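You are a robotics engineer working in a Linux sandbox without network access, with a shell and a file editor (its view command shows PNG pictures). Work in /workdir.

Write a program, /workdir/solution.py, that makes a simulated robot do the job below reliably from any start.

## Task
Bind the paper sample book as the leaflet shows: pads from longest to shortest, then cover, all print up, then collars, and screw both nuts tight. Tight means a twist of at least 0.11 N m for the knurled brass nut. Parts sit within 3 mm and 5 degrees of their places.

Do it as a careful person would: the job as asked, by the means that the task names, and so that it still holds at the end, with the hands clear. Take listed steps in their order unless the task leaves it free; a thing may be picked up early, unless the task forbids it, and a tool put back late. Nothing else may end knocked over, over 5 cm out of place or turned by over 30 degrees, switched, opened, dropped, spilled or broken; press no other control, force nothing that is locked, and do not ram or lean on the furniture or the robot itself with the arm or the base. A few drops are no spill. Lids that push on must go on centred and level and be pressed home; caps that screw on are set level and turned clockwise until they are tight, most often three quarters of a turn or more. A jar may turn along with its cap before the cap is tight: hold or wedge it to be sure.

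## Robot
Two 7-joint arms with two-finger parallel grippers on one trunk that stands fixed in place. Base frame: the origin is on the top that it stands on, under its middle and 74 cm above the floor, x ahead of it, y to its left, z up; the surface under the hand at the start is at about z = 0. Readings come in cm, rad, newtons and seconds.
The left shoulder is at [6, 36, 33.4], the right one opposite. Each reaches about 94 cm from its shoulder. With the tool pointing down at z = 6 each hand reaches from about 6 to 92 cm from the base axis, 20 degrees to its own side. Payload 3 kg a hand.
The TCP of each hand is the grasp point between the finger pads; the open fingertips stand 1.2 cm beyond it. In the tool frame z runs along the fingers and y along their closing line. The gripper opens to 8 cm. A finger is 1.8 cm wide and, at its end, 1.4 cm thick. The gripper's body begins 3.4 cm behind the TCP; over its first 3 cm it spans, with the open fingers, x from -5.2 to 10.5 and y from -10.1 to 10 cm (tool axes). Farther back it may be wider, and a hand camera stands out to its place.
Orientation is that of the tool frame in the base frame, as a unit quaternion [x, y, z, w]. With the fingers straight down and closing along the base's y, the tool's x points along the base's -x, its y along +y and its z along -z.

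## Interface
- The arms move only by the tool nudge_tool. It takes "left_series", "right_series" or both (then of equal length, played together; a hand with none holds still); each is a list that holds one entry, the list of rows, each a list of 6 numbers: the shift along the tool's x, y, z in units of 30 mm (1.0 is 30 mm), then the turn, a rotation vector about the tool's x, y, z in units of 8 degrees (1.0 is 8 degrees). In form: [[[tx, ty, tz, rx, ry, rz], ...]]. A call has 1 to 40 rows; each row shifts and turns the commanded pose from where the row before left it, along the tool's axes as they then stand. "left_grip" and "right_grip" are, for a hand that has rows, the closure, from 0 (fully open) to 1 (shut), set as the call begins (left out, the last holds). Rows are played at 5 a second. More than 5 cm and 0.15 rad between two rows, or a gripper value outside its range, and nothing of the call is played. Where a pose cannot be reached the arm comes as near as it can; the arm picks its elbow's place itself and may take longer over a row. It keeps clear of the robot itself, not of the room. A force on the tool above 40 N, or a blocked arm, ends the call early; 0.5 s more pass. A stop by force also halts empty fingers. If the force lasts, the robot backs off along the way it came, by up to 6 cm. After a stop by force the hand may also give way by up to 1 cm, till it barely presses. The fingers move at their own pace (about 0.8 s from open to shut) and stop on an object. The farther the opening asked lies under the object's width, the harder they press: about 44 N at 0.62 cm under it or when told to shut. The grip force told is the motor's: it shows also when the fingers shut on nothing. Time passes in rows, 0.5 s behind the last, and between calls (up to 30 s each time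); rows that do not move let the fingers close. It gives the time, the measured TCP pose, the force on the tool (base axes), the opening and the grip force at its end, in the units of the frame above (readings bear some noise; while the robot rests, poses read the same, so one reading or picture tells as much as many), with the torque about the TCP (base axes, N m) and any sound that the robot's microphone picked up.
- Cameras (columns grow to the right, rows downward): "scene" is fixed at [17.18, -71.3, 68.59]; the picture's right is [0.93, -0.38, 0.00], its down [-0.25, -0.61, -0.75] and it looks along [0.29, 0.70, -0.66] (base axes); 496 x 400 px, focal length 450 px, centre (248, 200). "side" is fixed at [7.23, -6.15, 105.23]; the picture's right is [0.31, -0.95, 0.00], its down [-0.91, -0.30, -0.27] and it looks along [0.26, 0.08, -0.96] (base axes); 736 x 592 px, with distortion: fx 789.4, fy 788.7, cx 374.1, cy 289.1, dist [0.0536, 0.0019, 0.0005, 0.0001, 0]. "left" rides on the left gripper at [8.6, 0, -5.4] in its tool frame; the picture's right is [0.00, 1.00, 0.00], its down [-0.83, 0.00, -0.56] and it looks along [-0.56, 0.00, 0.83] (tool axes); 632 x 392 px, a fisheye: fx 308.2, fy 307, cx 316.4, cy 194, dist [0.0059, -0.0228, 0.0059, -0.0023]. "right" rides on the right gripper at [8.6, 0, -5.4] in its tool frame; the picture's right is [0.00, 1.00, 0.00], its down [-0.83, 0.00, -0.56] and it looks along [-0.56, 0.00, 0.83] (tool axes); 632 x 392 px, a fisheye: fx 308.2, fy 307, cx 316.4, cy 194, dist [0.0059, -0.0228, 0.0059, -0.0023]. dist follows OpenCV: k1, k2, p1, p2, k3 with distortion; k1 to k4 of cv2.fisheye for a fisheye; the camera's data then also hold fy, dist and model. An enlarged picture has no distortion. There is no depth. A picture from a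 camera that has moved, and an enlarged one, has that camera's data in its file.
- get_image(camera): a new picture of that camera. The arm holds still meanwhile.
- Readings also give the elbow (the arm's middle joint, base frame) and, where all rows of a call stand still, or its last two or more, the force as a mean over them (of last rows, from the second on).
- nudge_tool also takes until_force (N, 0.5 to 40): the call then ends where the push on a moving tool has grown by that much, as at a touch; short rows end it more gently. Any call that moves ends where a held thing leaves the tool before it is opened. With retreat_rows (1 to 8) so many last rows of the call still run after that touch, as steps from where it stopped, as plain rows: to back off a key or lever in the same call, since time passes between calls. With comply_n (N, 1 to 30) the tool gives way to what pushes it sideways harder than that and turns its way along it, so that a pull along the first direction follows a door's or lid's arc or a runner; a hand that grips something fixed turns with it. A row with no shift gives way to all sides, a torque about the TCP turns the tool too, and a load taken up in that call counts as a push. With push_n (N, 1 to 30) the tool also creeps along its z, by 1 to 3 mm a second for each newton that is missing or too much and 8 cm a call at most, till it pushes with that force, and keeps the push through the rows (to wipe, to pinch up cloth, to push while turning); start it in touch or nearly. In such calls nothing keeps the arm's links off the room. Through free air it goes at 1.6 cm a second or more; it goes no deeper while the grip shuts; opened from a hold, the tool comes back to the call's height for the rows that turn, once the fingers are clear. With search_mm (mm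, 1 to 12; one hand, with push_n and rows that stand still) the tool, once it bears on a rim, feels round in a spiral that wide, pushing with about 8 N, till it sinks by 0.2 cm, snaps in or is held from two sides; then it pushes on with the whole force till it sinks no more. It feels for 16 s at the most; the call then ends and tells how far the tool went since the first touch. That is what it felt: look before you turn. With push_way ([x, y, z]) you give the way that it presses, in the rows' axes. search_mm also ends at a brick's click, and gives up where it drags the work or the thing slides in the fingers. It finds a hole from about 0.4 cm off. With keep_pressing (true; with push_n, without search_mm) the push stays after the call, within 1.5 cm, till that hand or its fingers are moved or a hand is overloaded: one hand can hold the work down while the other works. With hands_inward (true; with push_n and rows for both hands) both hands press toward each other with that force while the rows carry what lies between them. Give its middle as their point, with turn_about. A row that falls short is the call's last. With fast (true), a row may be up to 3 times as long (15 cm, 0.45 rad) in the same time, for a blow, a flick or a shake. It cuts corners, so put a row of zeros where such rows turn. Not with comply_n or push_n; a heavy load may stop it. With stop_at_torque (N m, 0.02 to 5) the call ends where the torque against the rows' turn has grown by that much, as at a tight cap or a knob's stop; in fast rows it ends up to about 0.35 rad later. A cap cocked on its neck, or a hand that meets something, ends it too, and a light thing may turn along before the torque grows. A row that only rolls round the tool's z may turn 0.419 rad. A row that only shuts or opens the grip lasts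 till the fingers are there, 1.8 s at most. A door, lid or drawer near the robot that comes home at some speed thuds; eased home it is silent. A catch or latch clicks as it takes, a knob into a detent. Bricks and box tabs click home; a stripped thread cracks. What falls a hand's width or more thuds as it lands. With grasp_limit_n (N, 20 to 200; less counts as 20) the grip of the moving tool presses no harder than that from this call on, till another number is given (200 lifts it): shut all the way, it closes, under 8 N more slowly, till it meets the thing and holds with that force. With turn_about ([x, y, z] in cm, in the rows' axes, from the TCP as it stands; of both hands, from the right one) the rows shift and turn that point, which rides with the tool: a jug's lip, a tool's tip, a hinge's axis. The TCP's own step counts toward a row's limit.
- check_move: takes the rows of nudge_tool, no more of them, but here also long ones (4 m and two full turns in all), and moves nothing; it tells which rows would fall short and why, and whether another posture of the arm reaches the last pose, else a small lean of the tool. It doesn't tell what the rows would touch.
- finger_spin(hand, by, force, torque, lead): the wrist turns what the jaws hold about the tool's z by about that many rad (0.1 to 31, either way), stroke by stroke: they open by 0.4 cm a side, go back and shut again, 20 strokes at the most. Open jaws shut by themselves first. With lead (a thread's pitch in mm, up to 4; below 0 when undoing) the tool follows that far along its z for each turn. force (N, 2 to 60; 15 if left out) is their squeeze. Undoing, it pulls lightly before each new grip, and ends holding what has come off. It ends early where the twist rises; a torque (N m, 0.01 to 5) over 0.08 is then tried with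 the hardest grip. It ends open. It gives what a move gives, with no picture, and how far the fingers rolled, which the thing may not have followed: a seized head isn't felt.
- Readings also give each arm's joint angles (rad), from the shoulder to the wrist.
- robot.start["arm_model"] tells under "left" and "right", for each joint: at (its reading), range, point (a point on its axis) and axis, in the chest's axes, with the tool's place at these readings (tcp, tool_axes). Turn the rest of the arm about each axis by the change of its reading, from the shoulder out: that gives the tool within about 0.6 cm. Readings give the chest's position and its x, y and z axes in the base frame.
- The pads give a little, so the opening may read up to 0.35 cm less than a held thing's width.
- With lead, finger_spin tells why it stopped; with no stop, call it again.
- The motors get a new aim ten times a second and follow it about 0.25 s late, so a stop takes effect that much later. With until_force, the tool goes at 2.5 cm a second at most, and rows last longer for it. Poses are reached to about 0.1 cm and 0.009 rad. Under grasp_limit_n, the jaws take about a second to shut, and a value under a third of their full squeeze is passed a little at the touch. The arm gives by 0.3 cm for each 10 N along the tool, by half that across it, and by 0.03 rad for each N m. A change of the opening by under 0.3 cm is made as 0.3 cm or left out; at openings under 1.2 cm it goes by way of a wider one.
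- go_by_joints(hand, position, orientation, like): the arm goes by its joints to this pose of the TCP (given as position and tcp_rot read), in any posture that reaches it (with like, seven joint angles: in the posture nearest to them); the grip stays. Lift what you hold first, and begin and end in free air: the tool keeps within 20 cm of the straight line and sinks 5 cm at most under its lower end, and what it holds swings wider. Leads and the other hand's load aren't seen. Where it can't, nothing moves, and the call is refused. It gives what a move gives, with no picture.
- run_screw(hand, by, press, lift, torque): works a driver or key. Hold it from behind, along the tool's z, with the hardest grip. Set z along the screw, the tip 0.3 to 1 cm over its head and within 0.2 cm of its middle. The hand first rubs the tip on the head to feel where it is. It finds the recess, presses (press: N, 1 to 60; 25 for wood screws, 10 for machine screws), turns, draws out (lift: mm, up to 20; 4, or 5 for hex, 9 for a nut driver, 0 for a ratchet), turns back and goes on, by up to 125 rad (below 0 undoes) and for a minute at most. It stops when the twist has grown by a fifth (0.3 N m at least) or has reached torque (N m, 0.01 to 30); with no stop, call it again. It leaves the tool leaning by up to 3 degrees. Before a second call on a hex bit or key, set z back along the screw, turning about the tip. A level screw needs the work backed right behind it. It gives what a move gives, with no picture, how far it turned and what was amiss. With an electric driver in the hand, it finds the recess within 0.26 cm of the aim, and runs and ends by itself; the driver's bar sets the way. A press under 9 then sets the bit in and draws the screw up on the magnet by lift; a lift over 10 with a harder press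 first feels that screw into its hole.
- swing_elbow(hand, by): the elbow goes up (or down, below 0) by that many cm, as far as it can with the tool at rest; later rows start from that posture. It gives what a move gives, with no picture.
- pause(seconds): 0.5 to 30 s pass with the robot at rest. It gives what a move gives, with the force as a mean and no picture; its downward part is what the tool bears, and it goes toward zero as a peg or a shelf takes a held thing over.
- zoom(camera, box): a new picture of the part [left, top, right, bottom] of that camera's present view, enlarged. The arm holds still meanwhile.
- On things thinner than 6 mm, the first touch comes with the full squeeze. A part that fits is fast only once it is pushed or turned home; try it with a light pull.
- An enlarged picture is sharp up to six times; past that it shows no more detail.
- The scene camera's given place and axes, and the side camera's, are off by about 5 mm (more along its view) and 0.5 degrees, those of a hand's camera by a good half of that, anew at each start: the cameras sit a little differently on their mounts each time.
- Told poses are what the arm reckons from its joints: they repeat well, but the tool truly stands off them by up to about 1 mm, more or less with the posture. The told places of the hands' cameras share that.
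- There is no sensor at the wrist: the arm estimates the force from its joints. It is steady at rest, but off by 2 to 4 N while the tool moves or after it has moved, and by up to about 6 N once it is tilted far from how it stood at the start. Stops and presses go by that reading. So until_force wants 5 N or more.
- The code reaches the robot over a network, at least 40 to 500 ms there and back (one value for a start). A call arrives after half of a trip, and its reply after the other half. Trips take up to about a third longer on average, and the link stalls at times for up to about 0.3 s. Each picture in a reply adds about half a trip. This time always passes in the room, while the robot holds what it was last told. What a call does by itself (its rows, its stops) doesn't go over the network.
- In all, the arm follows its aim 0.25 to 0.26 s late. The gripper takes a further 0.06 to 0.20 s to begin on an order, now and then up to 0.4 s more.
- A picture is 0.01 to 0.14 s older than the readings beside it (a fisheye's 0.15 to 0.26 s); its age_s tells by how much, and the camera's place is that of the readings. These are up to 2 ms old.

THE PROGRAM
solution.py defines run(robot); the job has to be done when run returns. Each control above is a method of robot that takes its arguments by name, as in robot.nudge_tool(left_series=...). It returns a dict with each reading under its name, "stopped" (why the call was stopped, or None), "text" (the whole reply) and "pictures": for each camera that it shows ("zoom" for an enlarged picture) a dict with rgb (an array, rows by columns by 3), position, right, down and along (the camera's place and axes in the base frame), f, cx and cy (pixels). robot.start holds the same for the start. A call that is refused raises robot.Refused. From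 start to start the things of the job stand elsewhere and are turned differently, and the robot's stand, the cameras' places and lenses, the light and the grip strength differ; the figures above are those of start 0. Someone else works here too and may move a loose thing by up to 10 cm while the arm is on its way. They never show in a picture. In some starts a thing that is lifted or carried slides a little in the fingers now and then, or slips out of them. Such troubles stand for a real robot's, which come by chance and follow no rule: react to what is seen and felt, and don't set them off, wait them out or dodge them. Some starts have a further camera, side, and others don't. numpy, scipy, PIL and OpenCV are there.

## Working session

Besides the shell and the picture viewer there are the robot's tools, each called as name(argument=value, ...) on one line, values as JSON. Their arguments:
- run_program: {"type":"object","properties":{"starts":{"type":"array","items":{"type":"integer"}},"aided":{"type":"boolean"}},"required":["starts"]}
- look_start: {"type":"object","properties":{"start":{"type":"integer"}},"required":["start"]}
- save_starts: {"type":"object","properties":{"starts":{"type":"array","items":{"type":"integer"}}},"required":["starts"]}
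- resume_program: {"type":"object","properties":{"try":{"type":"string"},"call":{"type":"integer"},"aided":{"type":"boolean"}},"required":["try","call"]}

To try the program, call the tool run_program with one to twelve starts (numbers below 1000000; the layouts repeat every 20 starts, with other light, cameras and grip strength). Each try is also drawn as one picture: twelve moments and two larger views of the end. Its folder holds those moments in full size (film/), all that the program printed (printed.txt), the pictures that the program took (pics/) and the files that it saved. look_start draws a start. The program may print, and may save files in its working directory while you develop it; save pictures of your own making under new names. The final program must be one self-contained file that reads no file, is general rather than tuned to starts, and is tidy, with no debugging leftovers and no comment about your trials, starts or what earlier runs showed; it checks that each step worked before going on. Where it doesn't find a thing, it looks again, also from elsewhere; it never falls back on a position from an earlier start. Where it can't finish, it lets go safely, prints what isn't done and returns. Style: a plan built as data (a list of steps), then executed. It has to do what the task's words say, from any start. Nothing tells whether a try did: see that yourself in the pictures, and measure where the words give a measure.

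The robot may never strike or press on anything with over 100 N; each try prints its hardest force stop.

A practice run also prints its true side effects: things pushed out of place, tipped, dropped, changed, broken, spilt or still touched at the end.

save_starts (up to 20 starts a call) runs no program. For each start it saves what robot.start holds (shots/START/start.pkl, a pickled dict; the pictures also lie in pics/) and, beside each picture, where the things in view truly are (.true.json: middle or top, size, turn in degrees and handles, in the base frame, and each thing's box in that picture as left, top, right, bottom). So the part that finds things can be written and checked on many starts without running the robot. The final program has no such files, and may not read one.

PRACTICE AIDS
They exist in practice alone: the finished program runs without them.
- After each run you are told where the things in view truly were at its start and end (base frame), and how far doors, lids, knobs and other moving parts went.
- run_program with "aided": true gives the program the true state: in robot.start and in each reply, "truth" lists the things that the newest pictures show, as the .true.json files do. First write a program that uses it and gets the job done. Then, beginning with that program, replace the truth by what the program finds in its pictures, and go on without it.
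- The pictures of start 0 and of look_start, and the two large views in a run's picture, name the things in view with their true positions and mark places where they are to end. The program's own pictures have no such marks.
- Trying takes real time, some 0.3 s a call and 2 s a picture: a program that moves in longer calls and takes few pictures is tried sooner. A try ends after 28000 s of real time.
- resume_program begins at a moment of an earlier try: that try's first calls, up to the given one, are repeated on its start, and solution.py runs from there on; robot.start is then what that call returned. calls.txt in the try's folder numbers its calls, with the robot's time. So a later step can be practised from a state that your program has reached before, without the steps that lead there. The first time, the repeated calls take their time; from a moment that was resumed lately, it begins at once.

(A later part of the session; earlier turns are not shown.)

```bash
cd /workdir && cat src/f_bench.py
```

```text
# ------------------------------------------------------------------------------------- bench

SURVEY_POSE = Pose((24, 0, 30), pointing_down(0))
PARKING = {"left": Pose((45, 48, 45), pointing_down(0)), "right": Pose((45, -48, 45), pointing_down(0))}
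TABLE_MIDDLE, TABLE_SIZE = np.array([36, 0, 1.5]), (54, 104)
AISLE_X = 36
APPROACH = 3.5


class Bench:
    """What is where on the table, how to get about among it, and how to find it."""

    def __init__(self, robot):
        link = Link(robot)
        self.left = Hand(link, "left", shoulder=(6, 36), middle_yaw=-80)
        self.right = Hand(link, "right", shoulder=(6, -36), middle_yaw=95)
        self.back_board = Thing("back board", Slab(20, SHEET_WIDTH, 0.4), BLACK, MAT_TOP + 0.2)
        self.sheets = [sheet(name, length, 0.6, colour) for name, length, colour in PADS]
        self.sheets.append(sheet("cover", 8.4, 0.3, BLACK))
        self.collars = [Thing("collar", COLLAR, STEEL, COLLAR.half[2]) for _ in POST_OFFSETS]
        self.nuts = [Thing("nut", NUT, BRASS, NUT.half[2]) for _ in POST_OFFSETS]
        self.mat = Thing("mat", Slab(27, 15, MAT_TOP), GREEN, MAT_TOP / 2)
        self.pad_boards = [Thing("pad board", PAD_BOARD, WOOD, BOARD_TOP / 2) for _ in range(2)]
        self.cover_board = Thing("cover board", COVER_BOARD, WOOD, BOARD_TOP / 2)
        self.leaflet = Thing("leaflet", Slab(42, 29.7, 0.05), WHITE, 0)
        self.supports = [self.mat, *self.pad_boards, self.cover_board]
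        self.layers = [self.back_board, *self.sheets]
        self.things = [*self.supports, self.leaflet, *self.layers, *self.collars, *self.nuts]
        self.book = self.overview = None
        self.back_board.bound = True
        top = -POST_LENGTH - 2 * self.back_board.half[2]
        for layer in self.layers:
            layer.seat = Pose(top * Z - layer.mouth)
            top += 2 * layer.half[2]
        for y, collar, nut in zip(POST_OFFSETS, self.collars, self.nuts):
            collar.seat, nut.seat = Pose((0, y, top) - collar.mouth), Pose((0, y, -NUT_SLIP_ON) - nut.mouth)

    def set_book(self, pose):
        self.book = pose
        for thing in self.things:
            if thing.bound:
                thing.pose = pose @ thing.seat

    def ground_under(self, thing, pose):
        return surface_heights(self.blocks(thing), pose @ (0.3 * thing.grid)).max()

    def let_fall(self, thing):
        """A thing that was last known in the air is expected on what lies under that place."""
        if thing.pose:
            resting = self.ground_under(thing, thing.pose) + thing.depth(thing.pose.R)
            if thing.pose.p[2] > resting + 1.5:
                thing.pose = thing.pose.at_height(resting + 0.3)

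    def at_posts(self, thing, pose):
        return np.linalg.norm((pose @ thing.mouth - self.book.p)[:2]) < 4

    # Getting about

    def blocks(self, *ignored):
        ignored += (self.left.load, self.right.load)
        blocks = [block for thing in self.things if thing.pose and thing not in ignored for block in thing.blocks()]
        posts = POST_OFFSETS if self.book else ()
        return blocks + [Block(self.book @ Pose(y * Y), np.array([0.25, 0.25, 0]), 0.25) for y in posts]

    def has_room(self, tool, opening, thing=None, padding=0.3):
        """Whether the hand fits in at this pose, its fingers on either side of the thing."""
        blocks = self.blocks(thing)
        return (distances(blocks, tool @ np.vstack(finger_parts(opening)), padding).min() > 0.07
                and distances(blocks, tool @ HAND_BODY, 0.3).min() > 0.05)

    @staticmethod
    def in_aisle(pose, height):
        return Pose((AISLE_X, pose.p[1], height), pose.R)

    def can_reach(self, hand, tool):
        return hand.reaches(self.in_aisle(tool, max(tool.p[2], 10)), tool.shifted(APPROACH * Z), tool)

    def routes(self, start, goal):
        """Ways from one pose to another, short and low ones first."""
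        routes = [[goal]]
        for height in (6, 8, 10, 12, 15, 20, 32):
            if height >= min(start.p[2], goal.p[2]):
                up, down = (pose.at_height(max(height, pose.p[2])) for pose in (start, goal))
                out, back = self.in_aisle(start, height), self.in_aisle(goal, height)
                routes += [[*via, goal] for via in ([up, down], [out, down], [up, back], [out, back],
                                                    [up, out, back, down])]
        return sorted(routes, key=lambda route: max(pose.p[2] for pose in route) + sum(
            np.linalg.norm(b.p - a.p) for a, b in zip([start, *route], route)))

    def travel(self, hand, goal, opening=None):
        """Take the hand, with its load, to the goal by a way that is clear."""
        points = [HAND_BODY, *finger_parts(hand.opening), *finger_parts(opening or hand.opening)]
        points = np.vstack(points + ([hand.hold @ hand.load.grid] if hand.load else []))
        blocks = self.blocks()

        def clearance(poses):
            return distances(blocks, np.array([pose @ points for pose in poses]), 0.3).min()

        needed = min(1.0, clearance([hand.aim, goal]) - 0.1)
        clear = (route for route in self.routes(hand.aim, goal) if clearance(hand.path(route, 1.5)) >= needed)
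        for route in itertools.islice(clear, 10):
            if hand.reaches(*route):
                with_pauses = [pose for corner in route for pose in (corner, corner)]
                hand.move(*with_pauses, step=2.5 if hand.load else 4.0, opening=opening)
                return
        raise Setback(f"the {hand.side} hand has no clear way")

    def return_to(self, hand, station):
        """Go to a pose high over the table; by the joints, if the wrist is too wound up for a straight way."""
        try:
            self.travel(hand, station)
        except Setback:
            hand.rise(32, 27, 22, 17)
            if hand.aim.p[2] < 16:
                raise
        hand.keep_posture(station)

    def park(self, hand):
        if np.linalg.norm(hand.aim.p - PARKING[hand.side].p) > 2:
            self.return_to(hand, PARKING[hand.side])

    def stand_over(self, hand, point, spot, yaw):
        """Bring the hand to where the point lies at this spot of the tool's frame, if possible not behind the book."""
        def hidden(tool):
            sight = point + np.linspace(1.2, 8, 15)[:, None] * unit(tool @ hand.mount.p - point)
            return distances(stack, sight - 0.5 * Z, padding=0.5).min() < 0

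        stack = [block for layer in self.layers if layer.bound for block in layer.blocks()]
        turns = [(pointing_down(yaw + swing, pitch), rise) for pitch in (0, 25, -15) for rise in (0, 4)
                 for swing in (0, -20, 20, -60, -100, -140, -180)]
        for tool in sorted((Pose(point - R @ spot + rise * Z, R) for R, rise in turns), key=hidden):
            if self.has_room(tool.shifted(-Z), FULL_OPENING, padding=1) and hand.reaches(self.in_aisle(tool, 15), tool):
                self.travel(hand, tool)
                return
        raise Setback(f"the {hand.side} hand cannot get a view")

    # Finding the large things

    def survey(self):
        """Look over the whole table from above, and bring the places of the large things up to date."""
        self.park(self.right)
        self.return_to(self.left, SURVEY_POSE)
        self.left.open(1.5)
        self.overview = self.left.look()
        self.find_leaflet()
        for thing in self.sheets:
            if not thing.bound:
                self.let_fall(thing)
                thing.pose = self.spot(thing)
        if self.cover_board.pose is None:
            cover = self.sheets[-1].pose.at_height(self.cover_board.height)
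            self.cover_board.pose = max((pose @ Pose(-COVER_SLOT * X) for pose in (cover, end_for_end(cover))),
                                        key=lambda pose: self.overview.colour_contrast(self.cover_board, pose))
        for support in self.supports:
            support.pose = self.spot(support, hidden_by=self.sheets + self.supports, good=0.65)
        self.find_book()

    def spot(self, thing, hidden_by=(), good=0.8):
        """The pose of a flat thing in the overview: where it last was or, failing that, anywhere."""
        def merit(match):
            rivals = PALETTE if thing in self.layers else ()
            return match.score + 0.6 * view.colour_contrast(thing, match.pose, rivals) - thing.doubt(match.pose)

        def fits_around(pose):
            nudges = (0 * X, X, -X, Y, -Y) if thing in self.supports else (0 * X, X, -X)
            return [fit([view], thing.shape, pose @ Pose(nudge), LYING_FLAT, 0.6) for nudge in nudges]

        view = self.overview.without(other.pose @ other.corners for other in (self.leaflet, *hidden_by)
                                     if other.pose and other is not thing)
        matches = fits_around(thing.pose) if thing.pose else []
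        if max(map(merit, matches), default=0) < good:
            chart = view.from_above(TABLE_MIDDLE, TABLE_SIZE, 4.5)
            turns = [level((*view.camera.p[:2], thing.height), yaw) for yaw in range(0, 180, 3)]
            for start in search(chart, Slab(*2 * thing.half), turns, thing.colour, count=4, apart=2.5):
                matches += fits_around(start.pose)
        best = max(matches, key=merit)
        if merit(best) < 0.45 and thing.pose:
            return thing.pose
        if merit(best) < 0.3:
            raise Setback(f"the {thing.name} is not to be seen")
        if thing.pose and abs(wrap(best.pose.yaw - thing.pose.yaw)) > 90:
            return end_for_end(best.pose)
        return best.pose

    def find_leaflet(self):
        """The leaflet leans back from the far side of the table; its foot gives it away."""
        if self.leaflet.pose is None:
            foot, slope = Slab(42, 3, 0.05), turn(X, LEAFLET_SLOPE)
            far_side = TABLE_MIDDLE + TABLE_SIZE[0] / 3 * X
            turns = [Pose(far_side, turn(Z, yaw) @ slope).at_height(1.5 * slope[2, 1]) for yaw in range(-110, -69, 2)]
            feet = search(self.overview.from_above(TABLE_MIDDLE, TABLE_SIZE, 4.5), foot, turns, WHITE, count=6, apart=1.5)
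            starts = [match.pose @ Pose((self.leaflet.half[1] - 1.5) * Y) for match in feet]
        else:
            starts = [self.leaflet.pose]
        self.leaflet.pose = best_of(fit([self.overview], self.leaflet.shape, start, LYING_FLAT, 1.0)
                                    for start in starts).pose

    def find_book(self):
        """A book that shows nowhere else is taken to be covered; the posts are measured anew before each use."""
        match = self.match_posts(self.left, self.book, play=0.8) if self.book else None
        if match is None or match.score < 0.55:
            top = [layer for layer in self.layers if layer.bound][-1]
            outline = self.spot(top)
            guesses = [(pose @ top.seat.inverse).at_height(TIP_HEIGHT) for pose in (outline, end_for_end(outline))]
            match = best_of(self.match_posts(self.left, guess, play=2.0) for guess in guesses)
        if self.book is None and match.score < 0.4:
            raise Setback("the posts are not to be seen")
        if self.book is None or match.score > 0.55 and np.linalg.norm(match.pose.p - self.book.p) > 0.35:
            self.set_book(match.pose)

    def posts_in_sight(self):
        """What shows of the posts' upper ends just now."""
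        return Group(*[(NUT, nut.seat.p) if nut.bound else (post_tip(0.9 if collar.bound else THREAD_LENGTH), y * Y)
                       for y, collar, nut in zip(POST_OFFSETS, self.collars, self.nuts)])

    def match_posts(self, hand, guess, play, depth=0.0):
        """Find the posts within `play` cm of the guess and within `depth` cm along the line of sight."""
        shape = self.posts_in_sight()
        view = hand.look(guess @ box_corners(shape.half + play / 2))
        if hand.load:
            view.cover(hand.pose @ hand.hold @ hand.load.corners)
        ray = unit(guess.p - view.camera.p)
        poses = [guess] + [level(guess.p + d * ray, guess.yaw + swing)
                           for d in np.arange(-depth, depth + 0.1, 0.25) for swing in (0, -3, 3, -7, 7)]
        return identify([view], shape, poses, (0.5, 0.5, depth + FIXED, FIXED, FIXED, 3), play, good=0.75)

    def locate_posts(self, hand):
        match = self.match_posts(hand, self.book, play=1.5, depth=0 if self.nuts[0].bound else 0.25)
        if match.score < 0.5 or abs(match.pose.p[2] - TIP_HEIGHT) > 0.4:
            raise Setback("the posts are not where they were")
        self.set_book(match.pose)

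    def calibrate(self, hand):
        """Seen from all round, the posts show how the hand's camera is shifted on its mount."""
        facing = self.book.yaw - (180 if hand is self.left else 0)
        rows, offsets, yaws = [], [], []
        for swing in (100, 35, -35, -100):
            self.stand_over(hand, self.book.p, (2, 0, 4), facing + swing)
            match = self.match_posts(hand, self.book, play=2.0, depth=1.0)
            if match.score < 0.55:
                raise Setback("the posts are not where they were")
            rows.append(np.hstack([(hand.pose @ hand.mount).R, -np.eye(3)[:, :2]]))
            offsets.append(TIP_HEIGHT * Z - match.pose.p)
            yaws.append(match.pose.yaw)
        rows, offsets = np.vstack(rows), np.concatenate(offsets)
        solution = np.linalg.lstsq(rows, offsets, rcond=None)[0]
        if np.abs(rows @ solution - offsets).max() > 0.15:
            raise Setback("the views of the posts disagree")
        hand.mount, hand.calibrated = hand.mount @ Pose(solution[:3]), True
        self.set_book(level((*solution[3:], TIP_HEIGHT), yaws[1]))

    # Finding the loose parts

    def refine(self, thing, views, poses, play):
        """Fit a loose part in any attitude; if it may as well be lying flat on what is under it, take it so."""
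        free = identify(views, thing.shape, poses, LOOSE, play, good=0.75)
        flat = fit(views, thing.shape, level(free.pose.p, free.pose.yaw), LEVEL, 0.25)
        if flat.score < free.score - 0.06:
            return free
        under = surface_heights(self.blocks(thing), flat.pose @ (thing.grid * (0.3 if thing.is_round else 0.8)))
        rise, sight = under.max() + thing.half[2] - flat.pose.p[2], flat.pose.p - views[0].camera.p
        if abs(rise) > max(0.4, 0.02 * np.linalg.norm(sight)):
            return flat
        return Match(flat.pose.shifted(rise * (Z if abs(rise) < 0.25 else sight / sight[2])), flat.score)

    def shows_sheet(self, view, thing, pose, least):
        """Whether this very sheet shows at the pose; its length and its colour tell it from the others."""
        scores = {other: fit([view], other.shape, pose @ Pose((thing.half[0] - other.half[0]) * X), LOOSE, 0.25).score
                  for other in self.sheets if not other.bound}
        face = pose @ (0.8 * thing.grid)
        likeliest_sheet = max(scores, key=lambda other: scores[other] + 0.3 * view.colour_share(other.colour, face))
        return likeliest_sheet is thing and scores[thing] > least and holes_shown(view, thing, pose) > 0.42

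    def find_sheet(self, thing):
        """Enlarge the sheet in the overview; unless it plainly lies ready, look closely from either side."""
        guess = thing.pose
        views = [self.left.look(guess @ box_corners(thing.half + 1.2 * (X + Y)))]
        for spot, swing in ((None, 0), ((4, 0, 15), 0), ((1, 0, 14), -180)):
            if spot:
                self.stand_over(self.left, guess.p, spot, (guess.yaw + 45) % 180 - 135 + swing)
                views = [self.left.look(), views[0]]
            pose, score = match_sheet(views, thing, guess, self.overview.camera.p)
            thing.face_down = not shows_print(views[0], thing, pose)
            plain = pose.tilt < 3 and not thing.face_down and not self.at_posts(thing, pose)
            if (spot or plain) and self.shows_sheet(views[0], thing, pose, least=0.5 if spot else 0.65):
                thing.pose = self.refine(thing, views, [pose], play=0.5).pose
                return
            if score > 0.45:
                guess = pose
        thing.mirages.append(guess.p)
        raise Setback(f"the {thing.name} is not to be seen")

    def refit_boards(self, views, near):
        """Take the exact places of the boards near a point from close views."""
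        for board in (*self.pad_boards, self.cover_board):
            if (np.abs(board.pose.inverse @ near)[:2] < board.half[:2] + 4).all():
                board.pose = fit(views, board.shape, board.pose, (0.2, 0.2, FIXED, FIXED, FIXED, 0.5), 0.5).pose

    def lying_at(self, part, views, view, pose):
        """Fits of a collar or nut that one of the views shows at this pose, at each height where it might rest."""
        blocks = self.blocks(self.leaflet, *self.collars, *self.nuts)
        ray = (pose.p - view.camera.p) / (pose.p - view.camera.p)[2]
        for ground in {0.0, *(round(block.pose.p[2] + block.half[2], 1) for block in blocks)}:
            there = pose.shifted(ray * (ground + part.depth(pose.R) - pose.p[2]))
            if np.abs(surface_heights(blocks, there.p + 1.5 * part.grid) - ground).min() < 0.1:
                yield fit(views, part.shape, there, ROUGHLY, 0.25)

    def sightings(self, kinds, middle):
        """Look at a stretch of the table from above and aslant; lists what might be a collar or nut there."""
        printed = [thing.pose @ thing.corners for thing in (self.leaflet, *self.sheets) if not thing.bound]
        tiles, pictures = (middle - 4.5 * Y, middle + 4.5 * Y), []
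        for spot in ((1, 0, 16), (-5, 0, 9)):
            self.stand_over(self.left, middle, spot, 0)
            pictures.append([self.left.look(tile + box_corners((8.5, 5.5, 0))).without(printed) for tile in tiles])
        for tile, views in zip(tiles, zip(*pictures)):
            for view, kind in itertools.product(views, kinds):
                patch = view.from_above(tile, (20, 12), 18)
                for start in search(patch, kind.shape, attitudes(kind.shape, tile), kind.colour, count=4, apart=1.3):
                    for match in self.lying_at(kind, views, view, start.pose):
                        yield kind.shape, Match(match.pose, match.score + 0.25 * start.score - kind.doubt(match.pose))

    def places_taken(self, parts):
        return [other.pose.p for other in self.collars + self.nuts if other.pose and other not in parts]

    def sweep_for(self, parts, near, stretches=None):
        """Search for collars and nuts, stretch by stretch and nearest first, until each has a convincing place."""
        kinds = {part.shape: part for part in parts}.values()
        middle = self.cover_board.pose.at_height(0.7).p
        middles = [middle + (x, y, 0) for x in (0, -17) for y in (-9, 9, -27, 27)]
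        middles += [self.book @ offset for offset in ((-5, 0, -2), (-5, 4.5, -6.5), (-5, -4.5, -6.5))]
        sightings, found = [], {}
        for middle in sorted(middles, key=lambda middle: np.linalg.norm(middle - near))[:stretches]:
            sightings += self.sightings(kinds, middle)
            found = share_out(parts, sightings, self.places_taken(parts))
            if len(found) == len(parts) and min(match.score for match in found.values()) > 0.66:
                break
        for part in parts:
            part.pose = found[part].pose if part in found else None

    def examine(self, part):
        """Take two close views of the place where a collar or nut is thought to be."""
        near, views, surroundings = part.pose.p, [], []
        for spot in ((-2, -2, 7), (1, 4, 6)):
            self.stand_over(self.left, near, spot, 0)
            views.append(self.left.look(near + box_corners((1.5, 1.5, 1))))
            surroundings.append(self.left.look())
        self.refit_boards(surroundings, near)
        matches = [identify(views, part.shape, [part.pose], LOOSE, play=0.8, good=0.75)]
        for view in views if matches[0].score < 0.75 else ():
            patch = view.from_above(near, (5, 5), 24)
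            for start in likeliest(patch, part.shape, attitudes(part.shape, near, thorough=True), part.colour)[:6]:
                matches += self.lying_at(part, views, view, start.pose)
        found = share_out([part], [(part.shape, match) for match in matches], self.places_taken([part]))
        return self.refine(part, views, [found[part].pose], play=0.3) if found else Match(part.pose, 0.0)

    def find_small_part(self, part):
        """Make sure of a collar's or nut's place; where it is not there, search for it and try again."""
        self.let_fall(part)
        near = (part.pose or self.cover_board.pose).p
        for _ in range(5):
            if part.pose is None:
                self.sweep_for([part], near)
            if part.pose:
                expected, match = part.pose, self.examine(part)
                part.pose = match.pose if match.score > 0.58 else None
                if part.pose is None:
                    part.mirages.append(expected.p)
                elif np.linalg.norm(match.pose.p - expected.p) < 0.8:
                    return
        raise Setback(f"a {part.name} is not to be found")


def leanings(thing, pose, eye):
    """Ways in which a sheet at this pose might lie higher or propped up and look much the same to the eye."""
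    ray = (pose.p - eye) / (pose.p - eye)[2]
    along = unit(pose.R[:, 0] - pose.R[2, 0] * ray)
    slants = [(slope, 0) for slope in (0, -7, 7, -15, 15, -24, 24, -35, 35, -48, 48, -62, 62)]
    slants += itertools.product((0, -15, 15), (-22, 22, -42, 42, -62, 62))
    turns = [turn(Z, heading(along + np.tan(np.radians(slope)) * ray)) @ turn(Y, -slope) @ turn(X, roll)
             for slope, roll in slants]
    return [Pose(pose.p + (z - pose.p[2]) * ray, R) for z in np.arange(0.8, 7, 1.2) for R in turns
            if z > thing.depth(R) - 0.7]


def match_sheet(views, thing, guess, eye):
    """See how a sheet lies, and at which of its ends the holes are. The guess is how it looked to the eye."""
    def fits_from(poses, reach):
        return [fit(views, thing.shape, pose, LOOSE, reach) for pose in poses if shows_face(pose)]

    def shows_face(pose):
        return angle_between(pose.R[:, 2], views[0].camera.p - pose.p) < 72

    best = fit(views, thing.shape, guess, LOOSE, 0.25)
    if best.score < 0.75:
        best = best_of([best, *fits_from(poses_by_colour(views, thing, guess)[:4], 0.4)])
    if best.score < 0.6:
        guesses = [guess, *filter(shows_face, leanings(thing, guess, eye))]
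        rough = identify(views, thing.shape, guesses, LOOSE, play=2.5, good=0.75, colour=thing.colour)
        nudges = [Pose(R=turn(Z, yaw) @ turn(X, roll)) for yaw in (-3.5, 0, 3.5) for roll in (-10, 0, 10)]
        best = best_of([best, rough, *fits_from([rough.pose @ nudge for nudge in nudges], 0.55)])
    matches = [best]
    for _ in range(2):
        matches.append(fit(views, thing.shape, end_for_end(matches[-1].pose), LOOSE, 0.25))
    return max(matches, key=lambda match: match.score + 0.5 * holes_shown(views[0], thing, match.pose))


def attitudes(shape, point, thorough=False):
    """Ways in which a collar or nut may lie at this point."""
    tilts = (25, 47, 68, 90) if thorough else (47, 90) if shape is COLLAR else (90,)
    turns = [np.eye(3)] + ([turn(Y, 180)] if shape is NUT else [])
    turns += [turn(Z, yaw) @ turn(Y, tilt) for tilt in tilts
              for yaw in range(0, 180 if shape is COLLAR and tilt == 90 else 360, 20)]
    return [Pose(point, R) for R in turns]


def share_out(parts, sightings, taken):
    """Give each part the best sighting of its shape that is not at a place already taken."""
    found, taken = {}, list(taken)
    for shape, match in sorted(sightings, key=lambda sighting: -sighting[1].score):
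        wanting = [part for part in parts if part.shape is shape and part not in found]
        if wanting and match.score > 0.45 and all(np.linalg.norm(match.pose.p - p) > 1.4 for p in taken):
            found[wanting[0]] = match
            taken.append(match.pose.p)
    return found
```

```bash
cd /workdir && cat src/c_things.py src/z_debug.py build.py
```

```text
# ------------------------------------------------------------------------------------ things
# Sheets have x toward their holes and z out of their print; collars and nuts have z up.
# The book's frame lies midway between the tips of its posts, with x toward that end.

SHEET_WIDTH = 5.6
HOLE_RADIUS = 0.3
HOLE_INSET = 1.2
POST_OFFSETS = (1.8, -1.8)
POST_LENGTH = 6.8
THREAD_LENGTH = 1.25
THREAD_PITCH = 0.08
NUT_SLIP_ON = 0.5
BOARD_TOP = 0.8
RAIL_TOP = 1.6
MAT_TOP = 0.3
TIP_HEIGHT = 7.5
LEAFLET_SLOPE = 63
TOPPLING_LEAN = 35

PADS = [("purple pad", 19.6, (118, 64, 140)), ("blue pad", 18.2, (33, 73, 137)),
        ("green pad", 16.8, (47, 140, 52)), ("yellow pad", 15.4, (235, 205, 30)),
        ("orange pad", 14.0, (185, 88, 14)), ("red pad", 12.6, (168, 34, 23)),
        ("pink pad", 11.2, (235, 160, 162)), ("white pad", 9.8, (195, 186, 156))]
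BLACK, WHITE, GREEN = (58, 53, 42), (195, 186, 160), (42, 67, 45)
WOOD, BRASS, STEEL = (165, 132, 86), (195, 142, 42), (165, 152, 122)
PALETTE = [colour for _, _, colour in PADS] + [BLACK, GREEN, WOOD]

COLLAR = Turned([(-0.4, 0.75), (0.4, 0.75)], bore=0.29, bore_top=0.4)
NUT = Turned([(-0.72, 0.65), (-0.52, 0.65), (-0.42, 0.9), (0.62, 0.9), (0.72, 0.8)], bore=0.275, bore_top=0.3)
MIDDLE_SLOTS = (-4.3, 4.3)
COVER_SLOT = 8.5
PAD_BOARD = Slab(33, 22, BOARD_TOP, ribs=[(0, y, 16.5, 0.4, RAIL_TOP - BOARD_TOP) for y in (-3.2, 3.2)])
COVER_RAILS = [(COVER_SLOT + x, 0, 0.4, 3.5, RAIL_TOP - BOARD_TOP) for x in (-1.6, 1.6)]
COVER_BOARD = Slab(27, 7.5, BOARD_TOP, ribs=COVER_RAILS + [(x, 0, 0.2, 0.2, 0.5) for x in (-11.0, -7.2, -3.4, 0.4)])

Block = namedtuple("Block", "pose half radius")
Block.__doc__ = "An obstacle: a box with rounded corners that reaches down from its top without end."


def post_tip(length):
    return Turned([(-length, 0.245), (-0.1, 0.245), (0.0, 0.15)])


class Thing:
    """Something on the table. `seat` is its place in the book's frame, and it is `bound` once it sits there."""

    def __init__(self, name, shape, colour, height):
        self.name, self.shape, self.colour, self.height = name, shape, colour, height
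        self.half = shape.half
        self.pose = self.seat = None
        self.bound = self.face_down = False
        self.tried_grasps, self.mirages = [], []

    @property
    def is_round(self):
        return isinstance(self.shape, Turned)

    @property
    def mouth(self):
        """Where a post enters from below; for a sheet, the point midway between its holes."""
        return np.array([0 if self.is_round else self.half[0] - HOLE_INSET, 0, -self.half[2]])

    @property
    def corners(self):
        return box_corners(self.half)

    @cached_property
    def grid(self):
        """Points all over its top and its underside."""
        return np.array(list(itertools.product(*[np.linspace(-h, h, int(2.8 * h) + 2) for h in self.half])))

    def doubt(self, pose):
        """Grows with each time that it was sought at this place in vain."""
        return 0.15 * sum(np.linalg.norm(pose.p - p) < self.half[1] + 0.3 for p in self.mirages)

    def lean(self, R):
        """Degrees by which a collar or nut with these axes is off upright."""
        tilt = angle_between(R[:, 2], Z)
        return min(tilt, 180 - tilt) if self.shape is COLLAR else tilt

    def unrest(self, R):
        """Least if a collar or nut with these axes would come to stand when let go, next least if it lies on its side."""
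        return min(self.lean(R), TOPPLING_LEAN + abs(self.lean(R) - 90))

    def depth(self, R):
        """How far it reaches below its middle with these axes."""
        if self.is_round:
            return self.half[2] * abs(R[2, 2]) + self.half[0] * np.hypot(*R[:2, 2])
        return self.half @ np.abs(R[2])

    def blocks(self):
        if self.is_round:
            R = self.pose.R
            along = self.half[0] * abs(R[2, 2]) + self.half[2] * np.hypot(*R[:2, 2])
            half = np.array([along, self.half[0], self.depth(R)])
            return [Block(level(self.pose.p, heading(R[:, 2])), half, half[:2].min() * abs(R[2, 2]) ** 8)]
        return [Block(self.pose @ Pose(middle), half, 0.0) for middle, half in [((0, 0, 0), self.half), *self.shape.ribs]]


def sheet(name, length, thickness, colour):
    holes = [(length / 2 - HOLE_INSET, y) for y in POST_OFFSETS]
    return Thing(name, Slab(length, SHEET_WIDTH, thickness, holes), colour, RAIL_TOP + thickness / 2)


def distances(blocks, points, padding=0.0):
    """How far each point is from the table and the blocks, these widened by the padding; 2 cm at most."""
    nearest = np.minimum(points[..., 2], 2.0)
    flat = points.reshape(-1, 3)
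    middle, spread = (flat.max(axis=0) + flat.min(axis=0)) / 2, np.ptp(flat, axis=0) / 2
    for pose, half, radius in blocks:
        gaps = (middle - pose.p) @ pose.R
        if (np.r_[np.abs(gaps[:2]), gaps[2]] - spread @ np.abs(pose.R) - half > 2 + padding).any():
            continue
        local = (points - pose.p) @ pose.R
        beyond = np.abs(local[..., :2]) - half[:2] + radius
        beside = np.linalg.norm(np.maximum(beyond, 0), axis=-1) + np.minimum(beyond.max(axis=-1), 0) - radius - padding
        above = local[..., 2] - half[2]
        outside = np.hypot(np.maximum(beside, 0), np.maximum(above, 0))
        nearest = np.minimum(nearest, outside + np.minimum(np.maximum(beside, above), 0))
    return nearest


def surface_heights(blocks, places):
    """The height of the topmost surface at each of the places."""
    heights = np.zeros(len(places))
    for pose, half, _ in blocks:
        top, normal = pose @ (half[2] * Z), pose.R[:, 2]
        spots = places + np.outer((top - places) @ normal / normal[2], Z)
        inside = (np.abs((spots - top) @ pose.R[:, :2]) < half[:2]).all(axis=1)
        heights = np.maximum(heights, spots[:, 2] * inside)
    return heights




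# ======================= development appendix =======================
import os, pickle, sys, time, traceback
_CFG = dict(probe=False, resume=None, stop=None, pics=True, skip=(), limit=7200)
#CFG#
_LOG = open('log.txt', 'w'); _T0 = time.time(); _S = dict(calls=0, pic=0, binder=None)
os.makedirs('dbg', exist_ok=True)
def _f(v, n=2): return '[' + ' '.join(('%.*f' % (n, x)) for x in np.ravel(v)) + ']'
def _log(*a): print(*a, file=_LOG, flush=True)
def _who(skip=2):
    f = sys._getframe(skip); names = []
    while f and len(names) < 3:
        n = f.f_code.co_name
        if not n.startswith(('_', '<')) and n not in ('call', 'drive', 'play', 'move', 'best_of', 'carry_out', 'run'): names.append(n)
        f = f.f_back
    return '<'.join(names)
_call0 = Link.call
def _call(self, control, **a):
    if time.time() - _S.get('t1', time.time()) > _CFG['limit']: raise _Stop
    try: r = _call0(self, control, **a)
    except Setback as e:
        _log('  REFUSED', control, str(e)[:300]); raise
    _S['calls'] += 1
    if control == 'check_move':
        if 'fall short' in r['text']: _log('  chk-no', _who(), r['text'][22:110].replace('\n', ' '))
    elif control in ('zoom', 'get_image'):
        if 'truth' in r: _S['truth'] = r['truth']
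    else:
        h = a.get('hand') or ('left' if 'left_series' in a else 'right')
        R = Rotation.from_quat(r[h + '_tcp_rot']).as_matrix()
        _log('  #%d %s %s t%.1f r%.0f %s y%.0f p%.0f o%.2f/%.0f F%s M%s' % (_S['calls'], h[0], _who(), r['clock'], time.time() - _S.setdefault('t1', time.time()), _f(r[h + '_position']), wrap(heading(R[:, 1]) - 90), np.degrees(np.arcsin(np.clip(R[2, 0], -1, 1))),
             r[h + '_opening'], r[h + '_gripper_force'], _f(r[h + '_force'], 0), _f(r[h + '_moment'])), ('STOP ' + r['stopped'][:90]) if r['stopped'] else '', r.get('sound') or '',
             ' | '.join(l for l in r['text'].splitlines() if not l.startswith(('left_', 'right_', 'chest', 'clock')))[:500] if control == 'finger_spin' or 'stop_at_torque' in a else '', _f(r[h + '_joint angles']) if 'travel' in _who() or control == 'go_by_joints' else '')
    return r
Link.call = _call
def _draw(view, shape, pose, text):
    im = view.rgb[..., ::-1].copy()
    for u in view.drawn(shape, pose)[1]: cv2.circle(im, (int(u[0] * 16), int(u[1] * 16)), 14, (255, 0, 255), -1, cv2.LINE_AA, 4)
    im = cv2.resize(im, (round(im.shape[1] * 392 / im.shape[0]), 392), interpolation=cv2.INTER_AREA)
    cv2.putText(im, text, (3, 16), 0, 0.55, (0, 0, 0), 4); cv2.putText(im, text, (3, 16), 0, 0.55, (255, 255, 255), 1)
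    return im
def _near(pose):
    T = [t for t in _S.get('truth') or [] if 'leaflet' not in t['name']]
    if not T: return ''
    t = min(T, key=lambda t: np.linalg.norm(pose.p - t['centre']))
    return 'vs %s %s y%.0f T%s' % (t['name'][:12], _f(pose.p - t['centre']), t['yaw'], t['tilt'])
def _report(tag, views, shape, m, dt, extra=None):
    _S['pic'] += 1
    _log('  fit%03d %s s%.2f %s y%.1f T%.1f %.1fs' % (_S['pic'], tag, m.score, _f(m.pose.p), m.pose.yaw, m.pose.tilt, dt), _near(m.pose) if not isinstance(shape, Group) else '')
    if _CFG['pics']:
        cv2.imwrite('dbg/%03d_%s.jpg' % (_S['pic'], tag.split('<')[0]), np.hstack([_draw(v, shape, m.pose, '%d %s %.2f' % (_S['pic'], tag[:30], m.score)) for v in views]))
        vs = [dict(rgb=cv2.imencode('.jpg', v.rgb, [1, 96])[1], free=cv2.imencode('.png', v.free)[1], p=v.camera.p, R=v.camera.R, focal=v.focal, centre=v.centre, dist=v.dist) for v in views]
        sd = ('slab', shape.half, shape.holes) if isinstance(shape, Slab) else ('nut' if shape is NUT else 'collar',) if isinstance(shape, Turned) else ('group', [(s.z, s.r, s is NUT, o) for s, o in shape.members])
        pickle.dump(dict(views=vs, shape=sd, pose=(m.pose.p, m.pose.R), score=m.score, extra=extra, truth=_S.get('truth')), open('dbg/%03d.pkl' % _S['pic'], 'wb'))
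_identify0 = identify
def identify(views, shape, poses, freedom, play, good, axes=np.eye(3), colour=None):
    t = time.time(); m = _identify0(views, shape, poses, freedom, play, good, axes, colour)
    _report(_who(), views, shape, m, time.time() - t, dict(poses=[(p.p, p.R) for p in poses], freedom=freedom, play=play, good=good, axes=axes)); return m
_match0 = match_sheet
def match_sheet(views, thing, guess, eye):
    t = time.time(); m = _match0(views, thing, guess, eye)
    _report('sheet<' + _who(), views, thing.shape, m, time.time() - t, dict(poses=[(guess.p, guess.R)]))
    _log('    holes %.2f print %s alone %.2f' % (holes_shown(views[0], thing, m.pose), shows_print(views[0], thing, m.pose), fit(views[:1], thing.shape, m.pose, LOOSE, 0.25).score)); return m
def _wrap(cls, name, after):
    f0 = getattr(cls, name)
    def _w(self, *a, **k):
        t = time.time(); r = f0(self, *a, **k); after(self, a, r, time.time() - t); return r
    setattr(cls, name, _w)
def _after_survey(b, a, r, dt):
    _S['pic'] += 1; im = b.overview.rgb[..., ::-1].copy(); im = cv2.resize(im, None, fx=2, fy=2)
    for t in b.things:
        if t.pose:
            for u in b.overview.drawn(t.shape, t.pose)[1] * 2 + 0.5: cv2.circle(im, (int(u[0] * 16), int(u[1] * 16)), 12, (255, 0, 255), -1, cv2.LINE_AA, 4)
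    cv2.imwrite('dbg/%03d_survey.jpg' % _S['pic'], im)
    _log('  survey%03d %.1fs' % (_S['pic'], dt), ' '.join('%s%s%.0f' % (t.name[0], _f(t.pose.p[:2], 1), t.pose.yaw) for t in b.supports + [b.leaflet]), 'book', _f(b.book.p), '%.1f' % b.book.yaw)
_wrap(Bench, 'survey', _after_survey)
_wrap(Bench, 'refit_boards', lambda b, a, r, dt: _log('  boards', [(_f(t.pose.p[:2]), round(t.pose.yaw, 1)) for t in (*b.pad_boards, b.cover_board)]))
_wrap(Bench, 'calibrate', lambda b, a, r, dt: _log('  calibrated', a[0].side, _f(a[0].mount.p), _f(b.book.p)))
_wrap(Bench, 'refine', lambda b, a, r, dt: _log('  refined', a[0].name, '%.2f' % r.score, _f(r.pose.p), 'y%.1f T%.1f' % (r.pose.yaw, r.pose.tilt)))
_wrap(Bench, 'sweep_for', lambda b, a, r, dt: _log('  swept %.0fs' % dt, [(p.name, _f(p.pose.p), round(p.pose.tilt)) if p.pose else None for p in a[0]]))
_share0 = share_out
def share_out(parts, sightings, taken):
    r = _share0(parts, sightings, taken); _log('  share', [(p.name, round(m.score, 2), _f(m.pose.p, 1)) for p, m in r.items()]); return r
_wrap(Handler, 'choose_grasp', lambda b, a, r, dt: _log('  grasp %.1fs' % dt, a[0].side, a[1].name, r and ('cost %.2f' % r.cost, _f(r.hold.inverse.p), 'pitch %.0f' % np.degrees(np.arcsin((a[1].pose @ r.hold.inverse).R[2, 0])), _f(r.hold.R[:, 2]), round(r.opening, 2))))
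_wrap(Handler, 'ways_out', lambda b, a, r, dt: _log('  ways_out %.1fs' % dt, [_f(s[:2], 1) for s in r[:5]]))
_wrap(Handler, 'check_load', lambda b, a, r, dt: _log('  hold', _f(a[0].hold.p), 'mouth', _f(b.book.inverse @ a[0].pose @ a[0].hold @ a[0].load.mouth)))
_wrap(Binder, 'try_twist', lambda b, a, r, dt: _log('  TWIST %.2f' % r))
_wrap(Binder, 'gap_under_nut', lambda b, a, r, dt: _log('  GAP', a[0], '%.2f' % r, [(_f(t['centre']), t['yaw']) for t in _S.get('truth') or [] if 'nut' in t['name'] or 'back' in t['name']]))
def _nut_truth(b, tag):
    b.left.look(b.book @ box_corners((1.5, 3, 1)))
    _log('  NUTS', tag, [(_f(t['centre'][::2], 1), t['yaw']) for t in _S.get('truth') or [] if 'nut' in t['name'] or 'back' in t['name']])
_roll0 = Hand.roll
def _roll(self, degrees, opening):
    _roll0(self, degrees, opening)
    if _CFG['probe'] and degrees < 0 and sys._getframe(1).f_code.co_name == 'tighten_nut': _nut_truth(_S['binder'], 'stroke')
Hand.roll = _roll
_wrap(Binder, 'reach_for_nut', lambda b, a, r, dt: _CFG['probe'] and _nut_truth(b, 'reach'))
def _probe(b):
    for i in (0, 1):
        b.hover_over_nut(i, STROKE); b.right.close(20); b.reach_for_nut(i)
        _log('  PROBE', i)
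        for k in range(14): b.try_twist()
        _nut_truth(b, 'after14'); b.left.roll(-14 * TRIAL_TURN, NUT_CLEAR)
        for k in range(2):
            b.left.roll(2 * STROKE, NUT_HARD_GRIP); b.left.roll(-2 * STROKE, NUT_CLEAR); _nut_truth(b, 'extra')
        b.right.open(FULL_OPENING); b.leave_nut()
def _plain(o):
    if isinstance(o, Pose): return ('P', o.p, o.R)
    return o
def _unplain(o): return Pose(o[1], o[2]) if isinstance(o, tuple) and o and isinstance(o[0], str) and o[0] == 'P' else o
def _save(b, i):
    st = dict(index=i, calls=_S['calls'], book=_plain(b.book), things=[(_plain(t.pose), _plain(t.seat), t.bound) for t in b.things],
              hands=[{k: _plain(getattr(h, k)) for k in ('aim', 'lens', 'mount', 'calibrated', 'posture')} for h in (b.left, b.right)])
    pickle.dump(st, open('state%02d.pkl' % i, 'wb'))
_carry0 = Binder.carry_out
class _Stop(Exception): pass
def _carry(self, step):
    i = PLAN.index(step); _S['binder'] = self
    if _S.get('state'):
        st = _S['state']
        if i < st['index']: return True
        _S['state'] = None; _S['calls'] = st['calls']; self.book = _unplain(st['book'])
        for t, (p, s, bd) in zip(self.things, st['things']): t.pose, t.seat, t.bound = _unplain(p), _unplain(s), bd
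        for h, d in zip((self.left, self.right), st['hands']):
            for k, v in d.items(): setattr(h, k, _unplain(v))
        if '_experiment' in globals(): _experiment(self); raise _Stop
    if i in _CFG['skip']: return True
    if _CFG['stop'] is not None and _CFG['stop'] <= i < 18: return True
    _save(self, i); _log('== STEP %d %s calls %d clock %.0f real %.0f' % (i, step.title, _S['calls'], self.left.link.reading['clock'], time.time() - _T0))
    if _CFG['probe'] and i == 18 and all(n.bound for n in self.nuts) and not _S.get('probed'):
        _S['probed'] = True
        try: _probe(self)
        except Setback: pass
    def action(b, *a):
        try: step.action(b, *a)
        except (ValueError, cv2.error): _log('!! SETBACK CRASH', traceback.format_exc()); raise
    return _carry0(self, step._replace(action=action))
Binder.carry_out = _carry
_sb0 = Setback.__init__
def _sb(self, *a): _sb0(self, *a); _log('!! SETBACK', *a)
Setback.__init__ = _sb
_run0 = run
def run(robot):
    if _CFG['resume']:
        _S['state'] = pickle.load(open('/workdir/runs/' + _CFG['resume'], 'rb'))
        robot.start['pictures'] = {s: h['lens'] for s, h in zip(('left', 'right'), _S['state']['hands'])}
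    try: _run0(robot)
    except _Stop: pass
    except Exception:
        _log(traceback.format_exc()); raise
    import resource; _log('== END real %.0f rss %d MB' % (time.time() - _S.get('t1', _T0), resource.getrusage(0).ru_maxrss / 1024))
"""build.py [final] [key=value ...] [exp=file]"""
import glob,sys
src=''.join(open(f).read() for f in sorted(glob.glob('/workdir/src/[a-y]_*.py')))
if 'final' not in sys.argv:
    kv=dict(a.split('=',1) for a in sys.argv[1:] if '=' in a); exp=kv.pop('exp',None)
    cfg=''.join('_CFG[%r] = %s\n'%(k,repr(v) if k=='resume' else v) for k,v in kv.items())
    src+=open('/workdir/src/z_debug.py').read().replace('#CFG#',cfg)
    if exp: src+=open(exp).read()
compile(src,'solution.py','exec'); open('/workdir/solution.py','w').write(src); print(len(src.splitlines()),'lines')
```

```bash
cd /workdir; grep -E "TWIST|GAP|SETBACK|NUTS" runs/044_start115/log.txt | awk '{printf "%s | ", $0} END {print ""}' | cut -c1-5000
```

```text
!! SETBACK the red pad slipped out of the fingers |   GAP 0 0.42 [('[29.50 2.10 3.90]', -89.0), ('[27.70 10.90 7.80]', -54.0), ('[31.30 10.90 7.80]', -58.0)] |   GAP 0 -0.04 [('[29.40 2.10 3.90]', -90.0), ('[27.70 11.00 7.30]', -130.0), ('[31.30 10.90 7.80]', -59.0)] |   GAP 1 0.44 [('[29.40 2.10 3.90]', -90.0), ('[27.70 11.00 7.30]', -130.0), ('[31.30 10.90 7.80]', -59.0)] |   GAP 1 -0.07 [('[29.40 2.20 3.90]', -90.0), ('[27.70 11.00 7.30]', -129.0), ('[31.30 10.90 7.30]', -151.0)] |   TWIST 0.18 |   TWIST 0.20 |   TWIST 0.16 |   TWIST 0.13 |   TWIST -0.06 |   TWIST -0.02 |   TWIST 0.10 |   TWIST 0.06 |   TWIST 0.00 |   TWIST 0.06 |   TWIST 0.02 |   TWIST 0.08 |   TWIST 0.12 |   TWIST 0.06 |   TWIST 0.09 |   TWIST 0.08 |   TWIST -0.02 |   TWIST 0.02 |   TWIST 0.05 |   TWIST 0.03 |   TWIST 0.11 |   TWIST 0.06 |   TWIST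 0.00 |   TWIST 0.03 |   TWIST 0.07 |   TWIST 0.03 |   TWIST 0.10 |   TWIST 0.04 |   TWIST 0.03 |   TWIST -0.04 |   TWIST 0.10 |   TWIST -0.04 |   TWIST 0.10 |   TWIST 0.14 |   TWIST 0.04 |   TWIST 0.03 | !! SETBACK the nut does not come tight |   TWIST 0.15 |   TWIST 0.02 |   TWIST 0.09 |   TWIST 0.03 |   TWIST 0.00 |   TWIST 0.11 |   TWIST 0.13 |   TWIST 0.05 |   TWIST 0.07 |   TWIST 0.09 |   TWIST 0.01 |   TWIST 0.04 |   TWIST 0.11 |   TWIST -0.06 |   TWIST 0.13 |   TWIST 0.11 |   TWIST 0.07 |   TWIST -0.05 |   TWIST 0.07 |   TWIST -0.01 |   TWIST 0.08 |   TWIST 0.07 |   TWIST 0.04 |   TWIST 0.10 |   TWIST 0.12 |   TWIST -0.05 |   TWIST 0.04 |   TWIST 0.09 |   TWIST 0.01 |   TWIST -0.05 |   TWIST 0.01 |   TWIST 0.04 |   TWIST 0.07 |   TWIST 0.10 |   TWIST 0.06 |   TWIST 0.05 | !! SETBACK the nut does not come tight |   TWIST 0.13 |   TWIST 0.06 |   TWIST 0.04 |   TWIST 0.14 |   TWIST 0.03 |   TWIST 0.05 |   TWIST 0.11 |   TWIST 0.04 |   TWIST 0.07 |   TWIST 0.12 |   TWIST -0.02 |   TWIST 0.06 |   TWIST 0.11 |   TWIST 0.07 |   TWIST 0.08 |   TWIST 0.15 |   TWIST 0.07 |   TWIST 0.14 |   TWIST 0.05 |   TWIST 0.00 |   TWIST 0.09 |   TWIST 0.07 |   TWIST -0.01 |   TWIST -0.03 |   TWIST 0.07 |   TWIST 0.03 |   TWIST 0.09 |   TWIST 0.07 |   TWIST 0.03 |   TWIST 0.07 |   TWIST 0.10 |   TWIST 0.06 |   TWIST 0.12 |   TWIST 0.02 |   TWIST 0.02 |   TWIST 0.09 | !! SETBACK the nut does not come tight |   TWIST 0.09 |   TWIST 0.08 |   TWIST 0.00 |   TWIST 0.14 |   TWIST 0.05 |   TWIST -0.09 |   TWIST 0.16 |   TWIST -0.05 |   TWIST -0.06 |   TWIST -0.03 |   TWIST 0.04 |   TWIST -0.01 |   TWIST 0.12 |   TWIST 0.05 |   TWIST 0.08 |   TWIST 0.11 |   TWIST 0.07 |   TWIST 0.04 |   TWIST -0.09 |   TWIST 0.05 |   TWIST 0.04 |   TWIST 0.10 |   TWIST 0.04 |   TWIST 0.07 |   TWIST 0.09 |   TWIST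 0.05 |   TWIST 0.08 |   TWIST 0.11 |   TWIST -0.02 |   TWIST 0.08 |   TWIST 0.08 |   TWIST 0.06 |   TWIST 0.09 |   TWIST 0.01 |   TWIST 0.03 |   TWIST 0.09 | !! SETBACK the nut does not come tight |   TWIST 0.03 |   TWIST 0.09 |   TWIST 0.08 |   TWIST 0.10 |   TWIST 0.07 |   TWIST -0.02 |   TWIST 0.14 |   TWIST 0.03 |   TWIST 0.09 |   TWIST 0.17 |   TWIST 0.03 |   TWIST 0.02 |   TWIST 0.10 |   TWIST 0.15 |   TWIST 0.06 |   TWIST 0.13 |   TWIST 0.06 |   TWIST 0.11 |   TWIST 0.15 |   TWIST 0.05 |   TWIST 0.06 |   TWIST 0.09 |   TWIST 0.04 |   TWIST 0.08 |   TWIST 0.10 |   TWIST 0.03 |   TWIST 0.09 |   TWIST 0.14 |   TWIST 0.01 |   TWIST -0.11 |   TWIST -0.02 |   TWIST 0.05 |   TWIST 0.15 |   TWIST 0.21 |   TWIST 0.23 |   TWIST 0.28 | 
```

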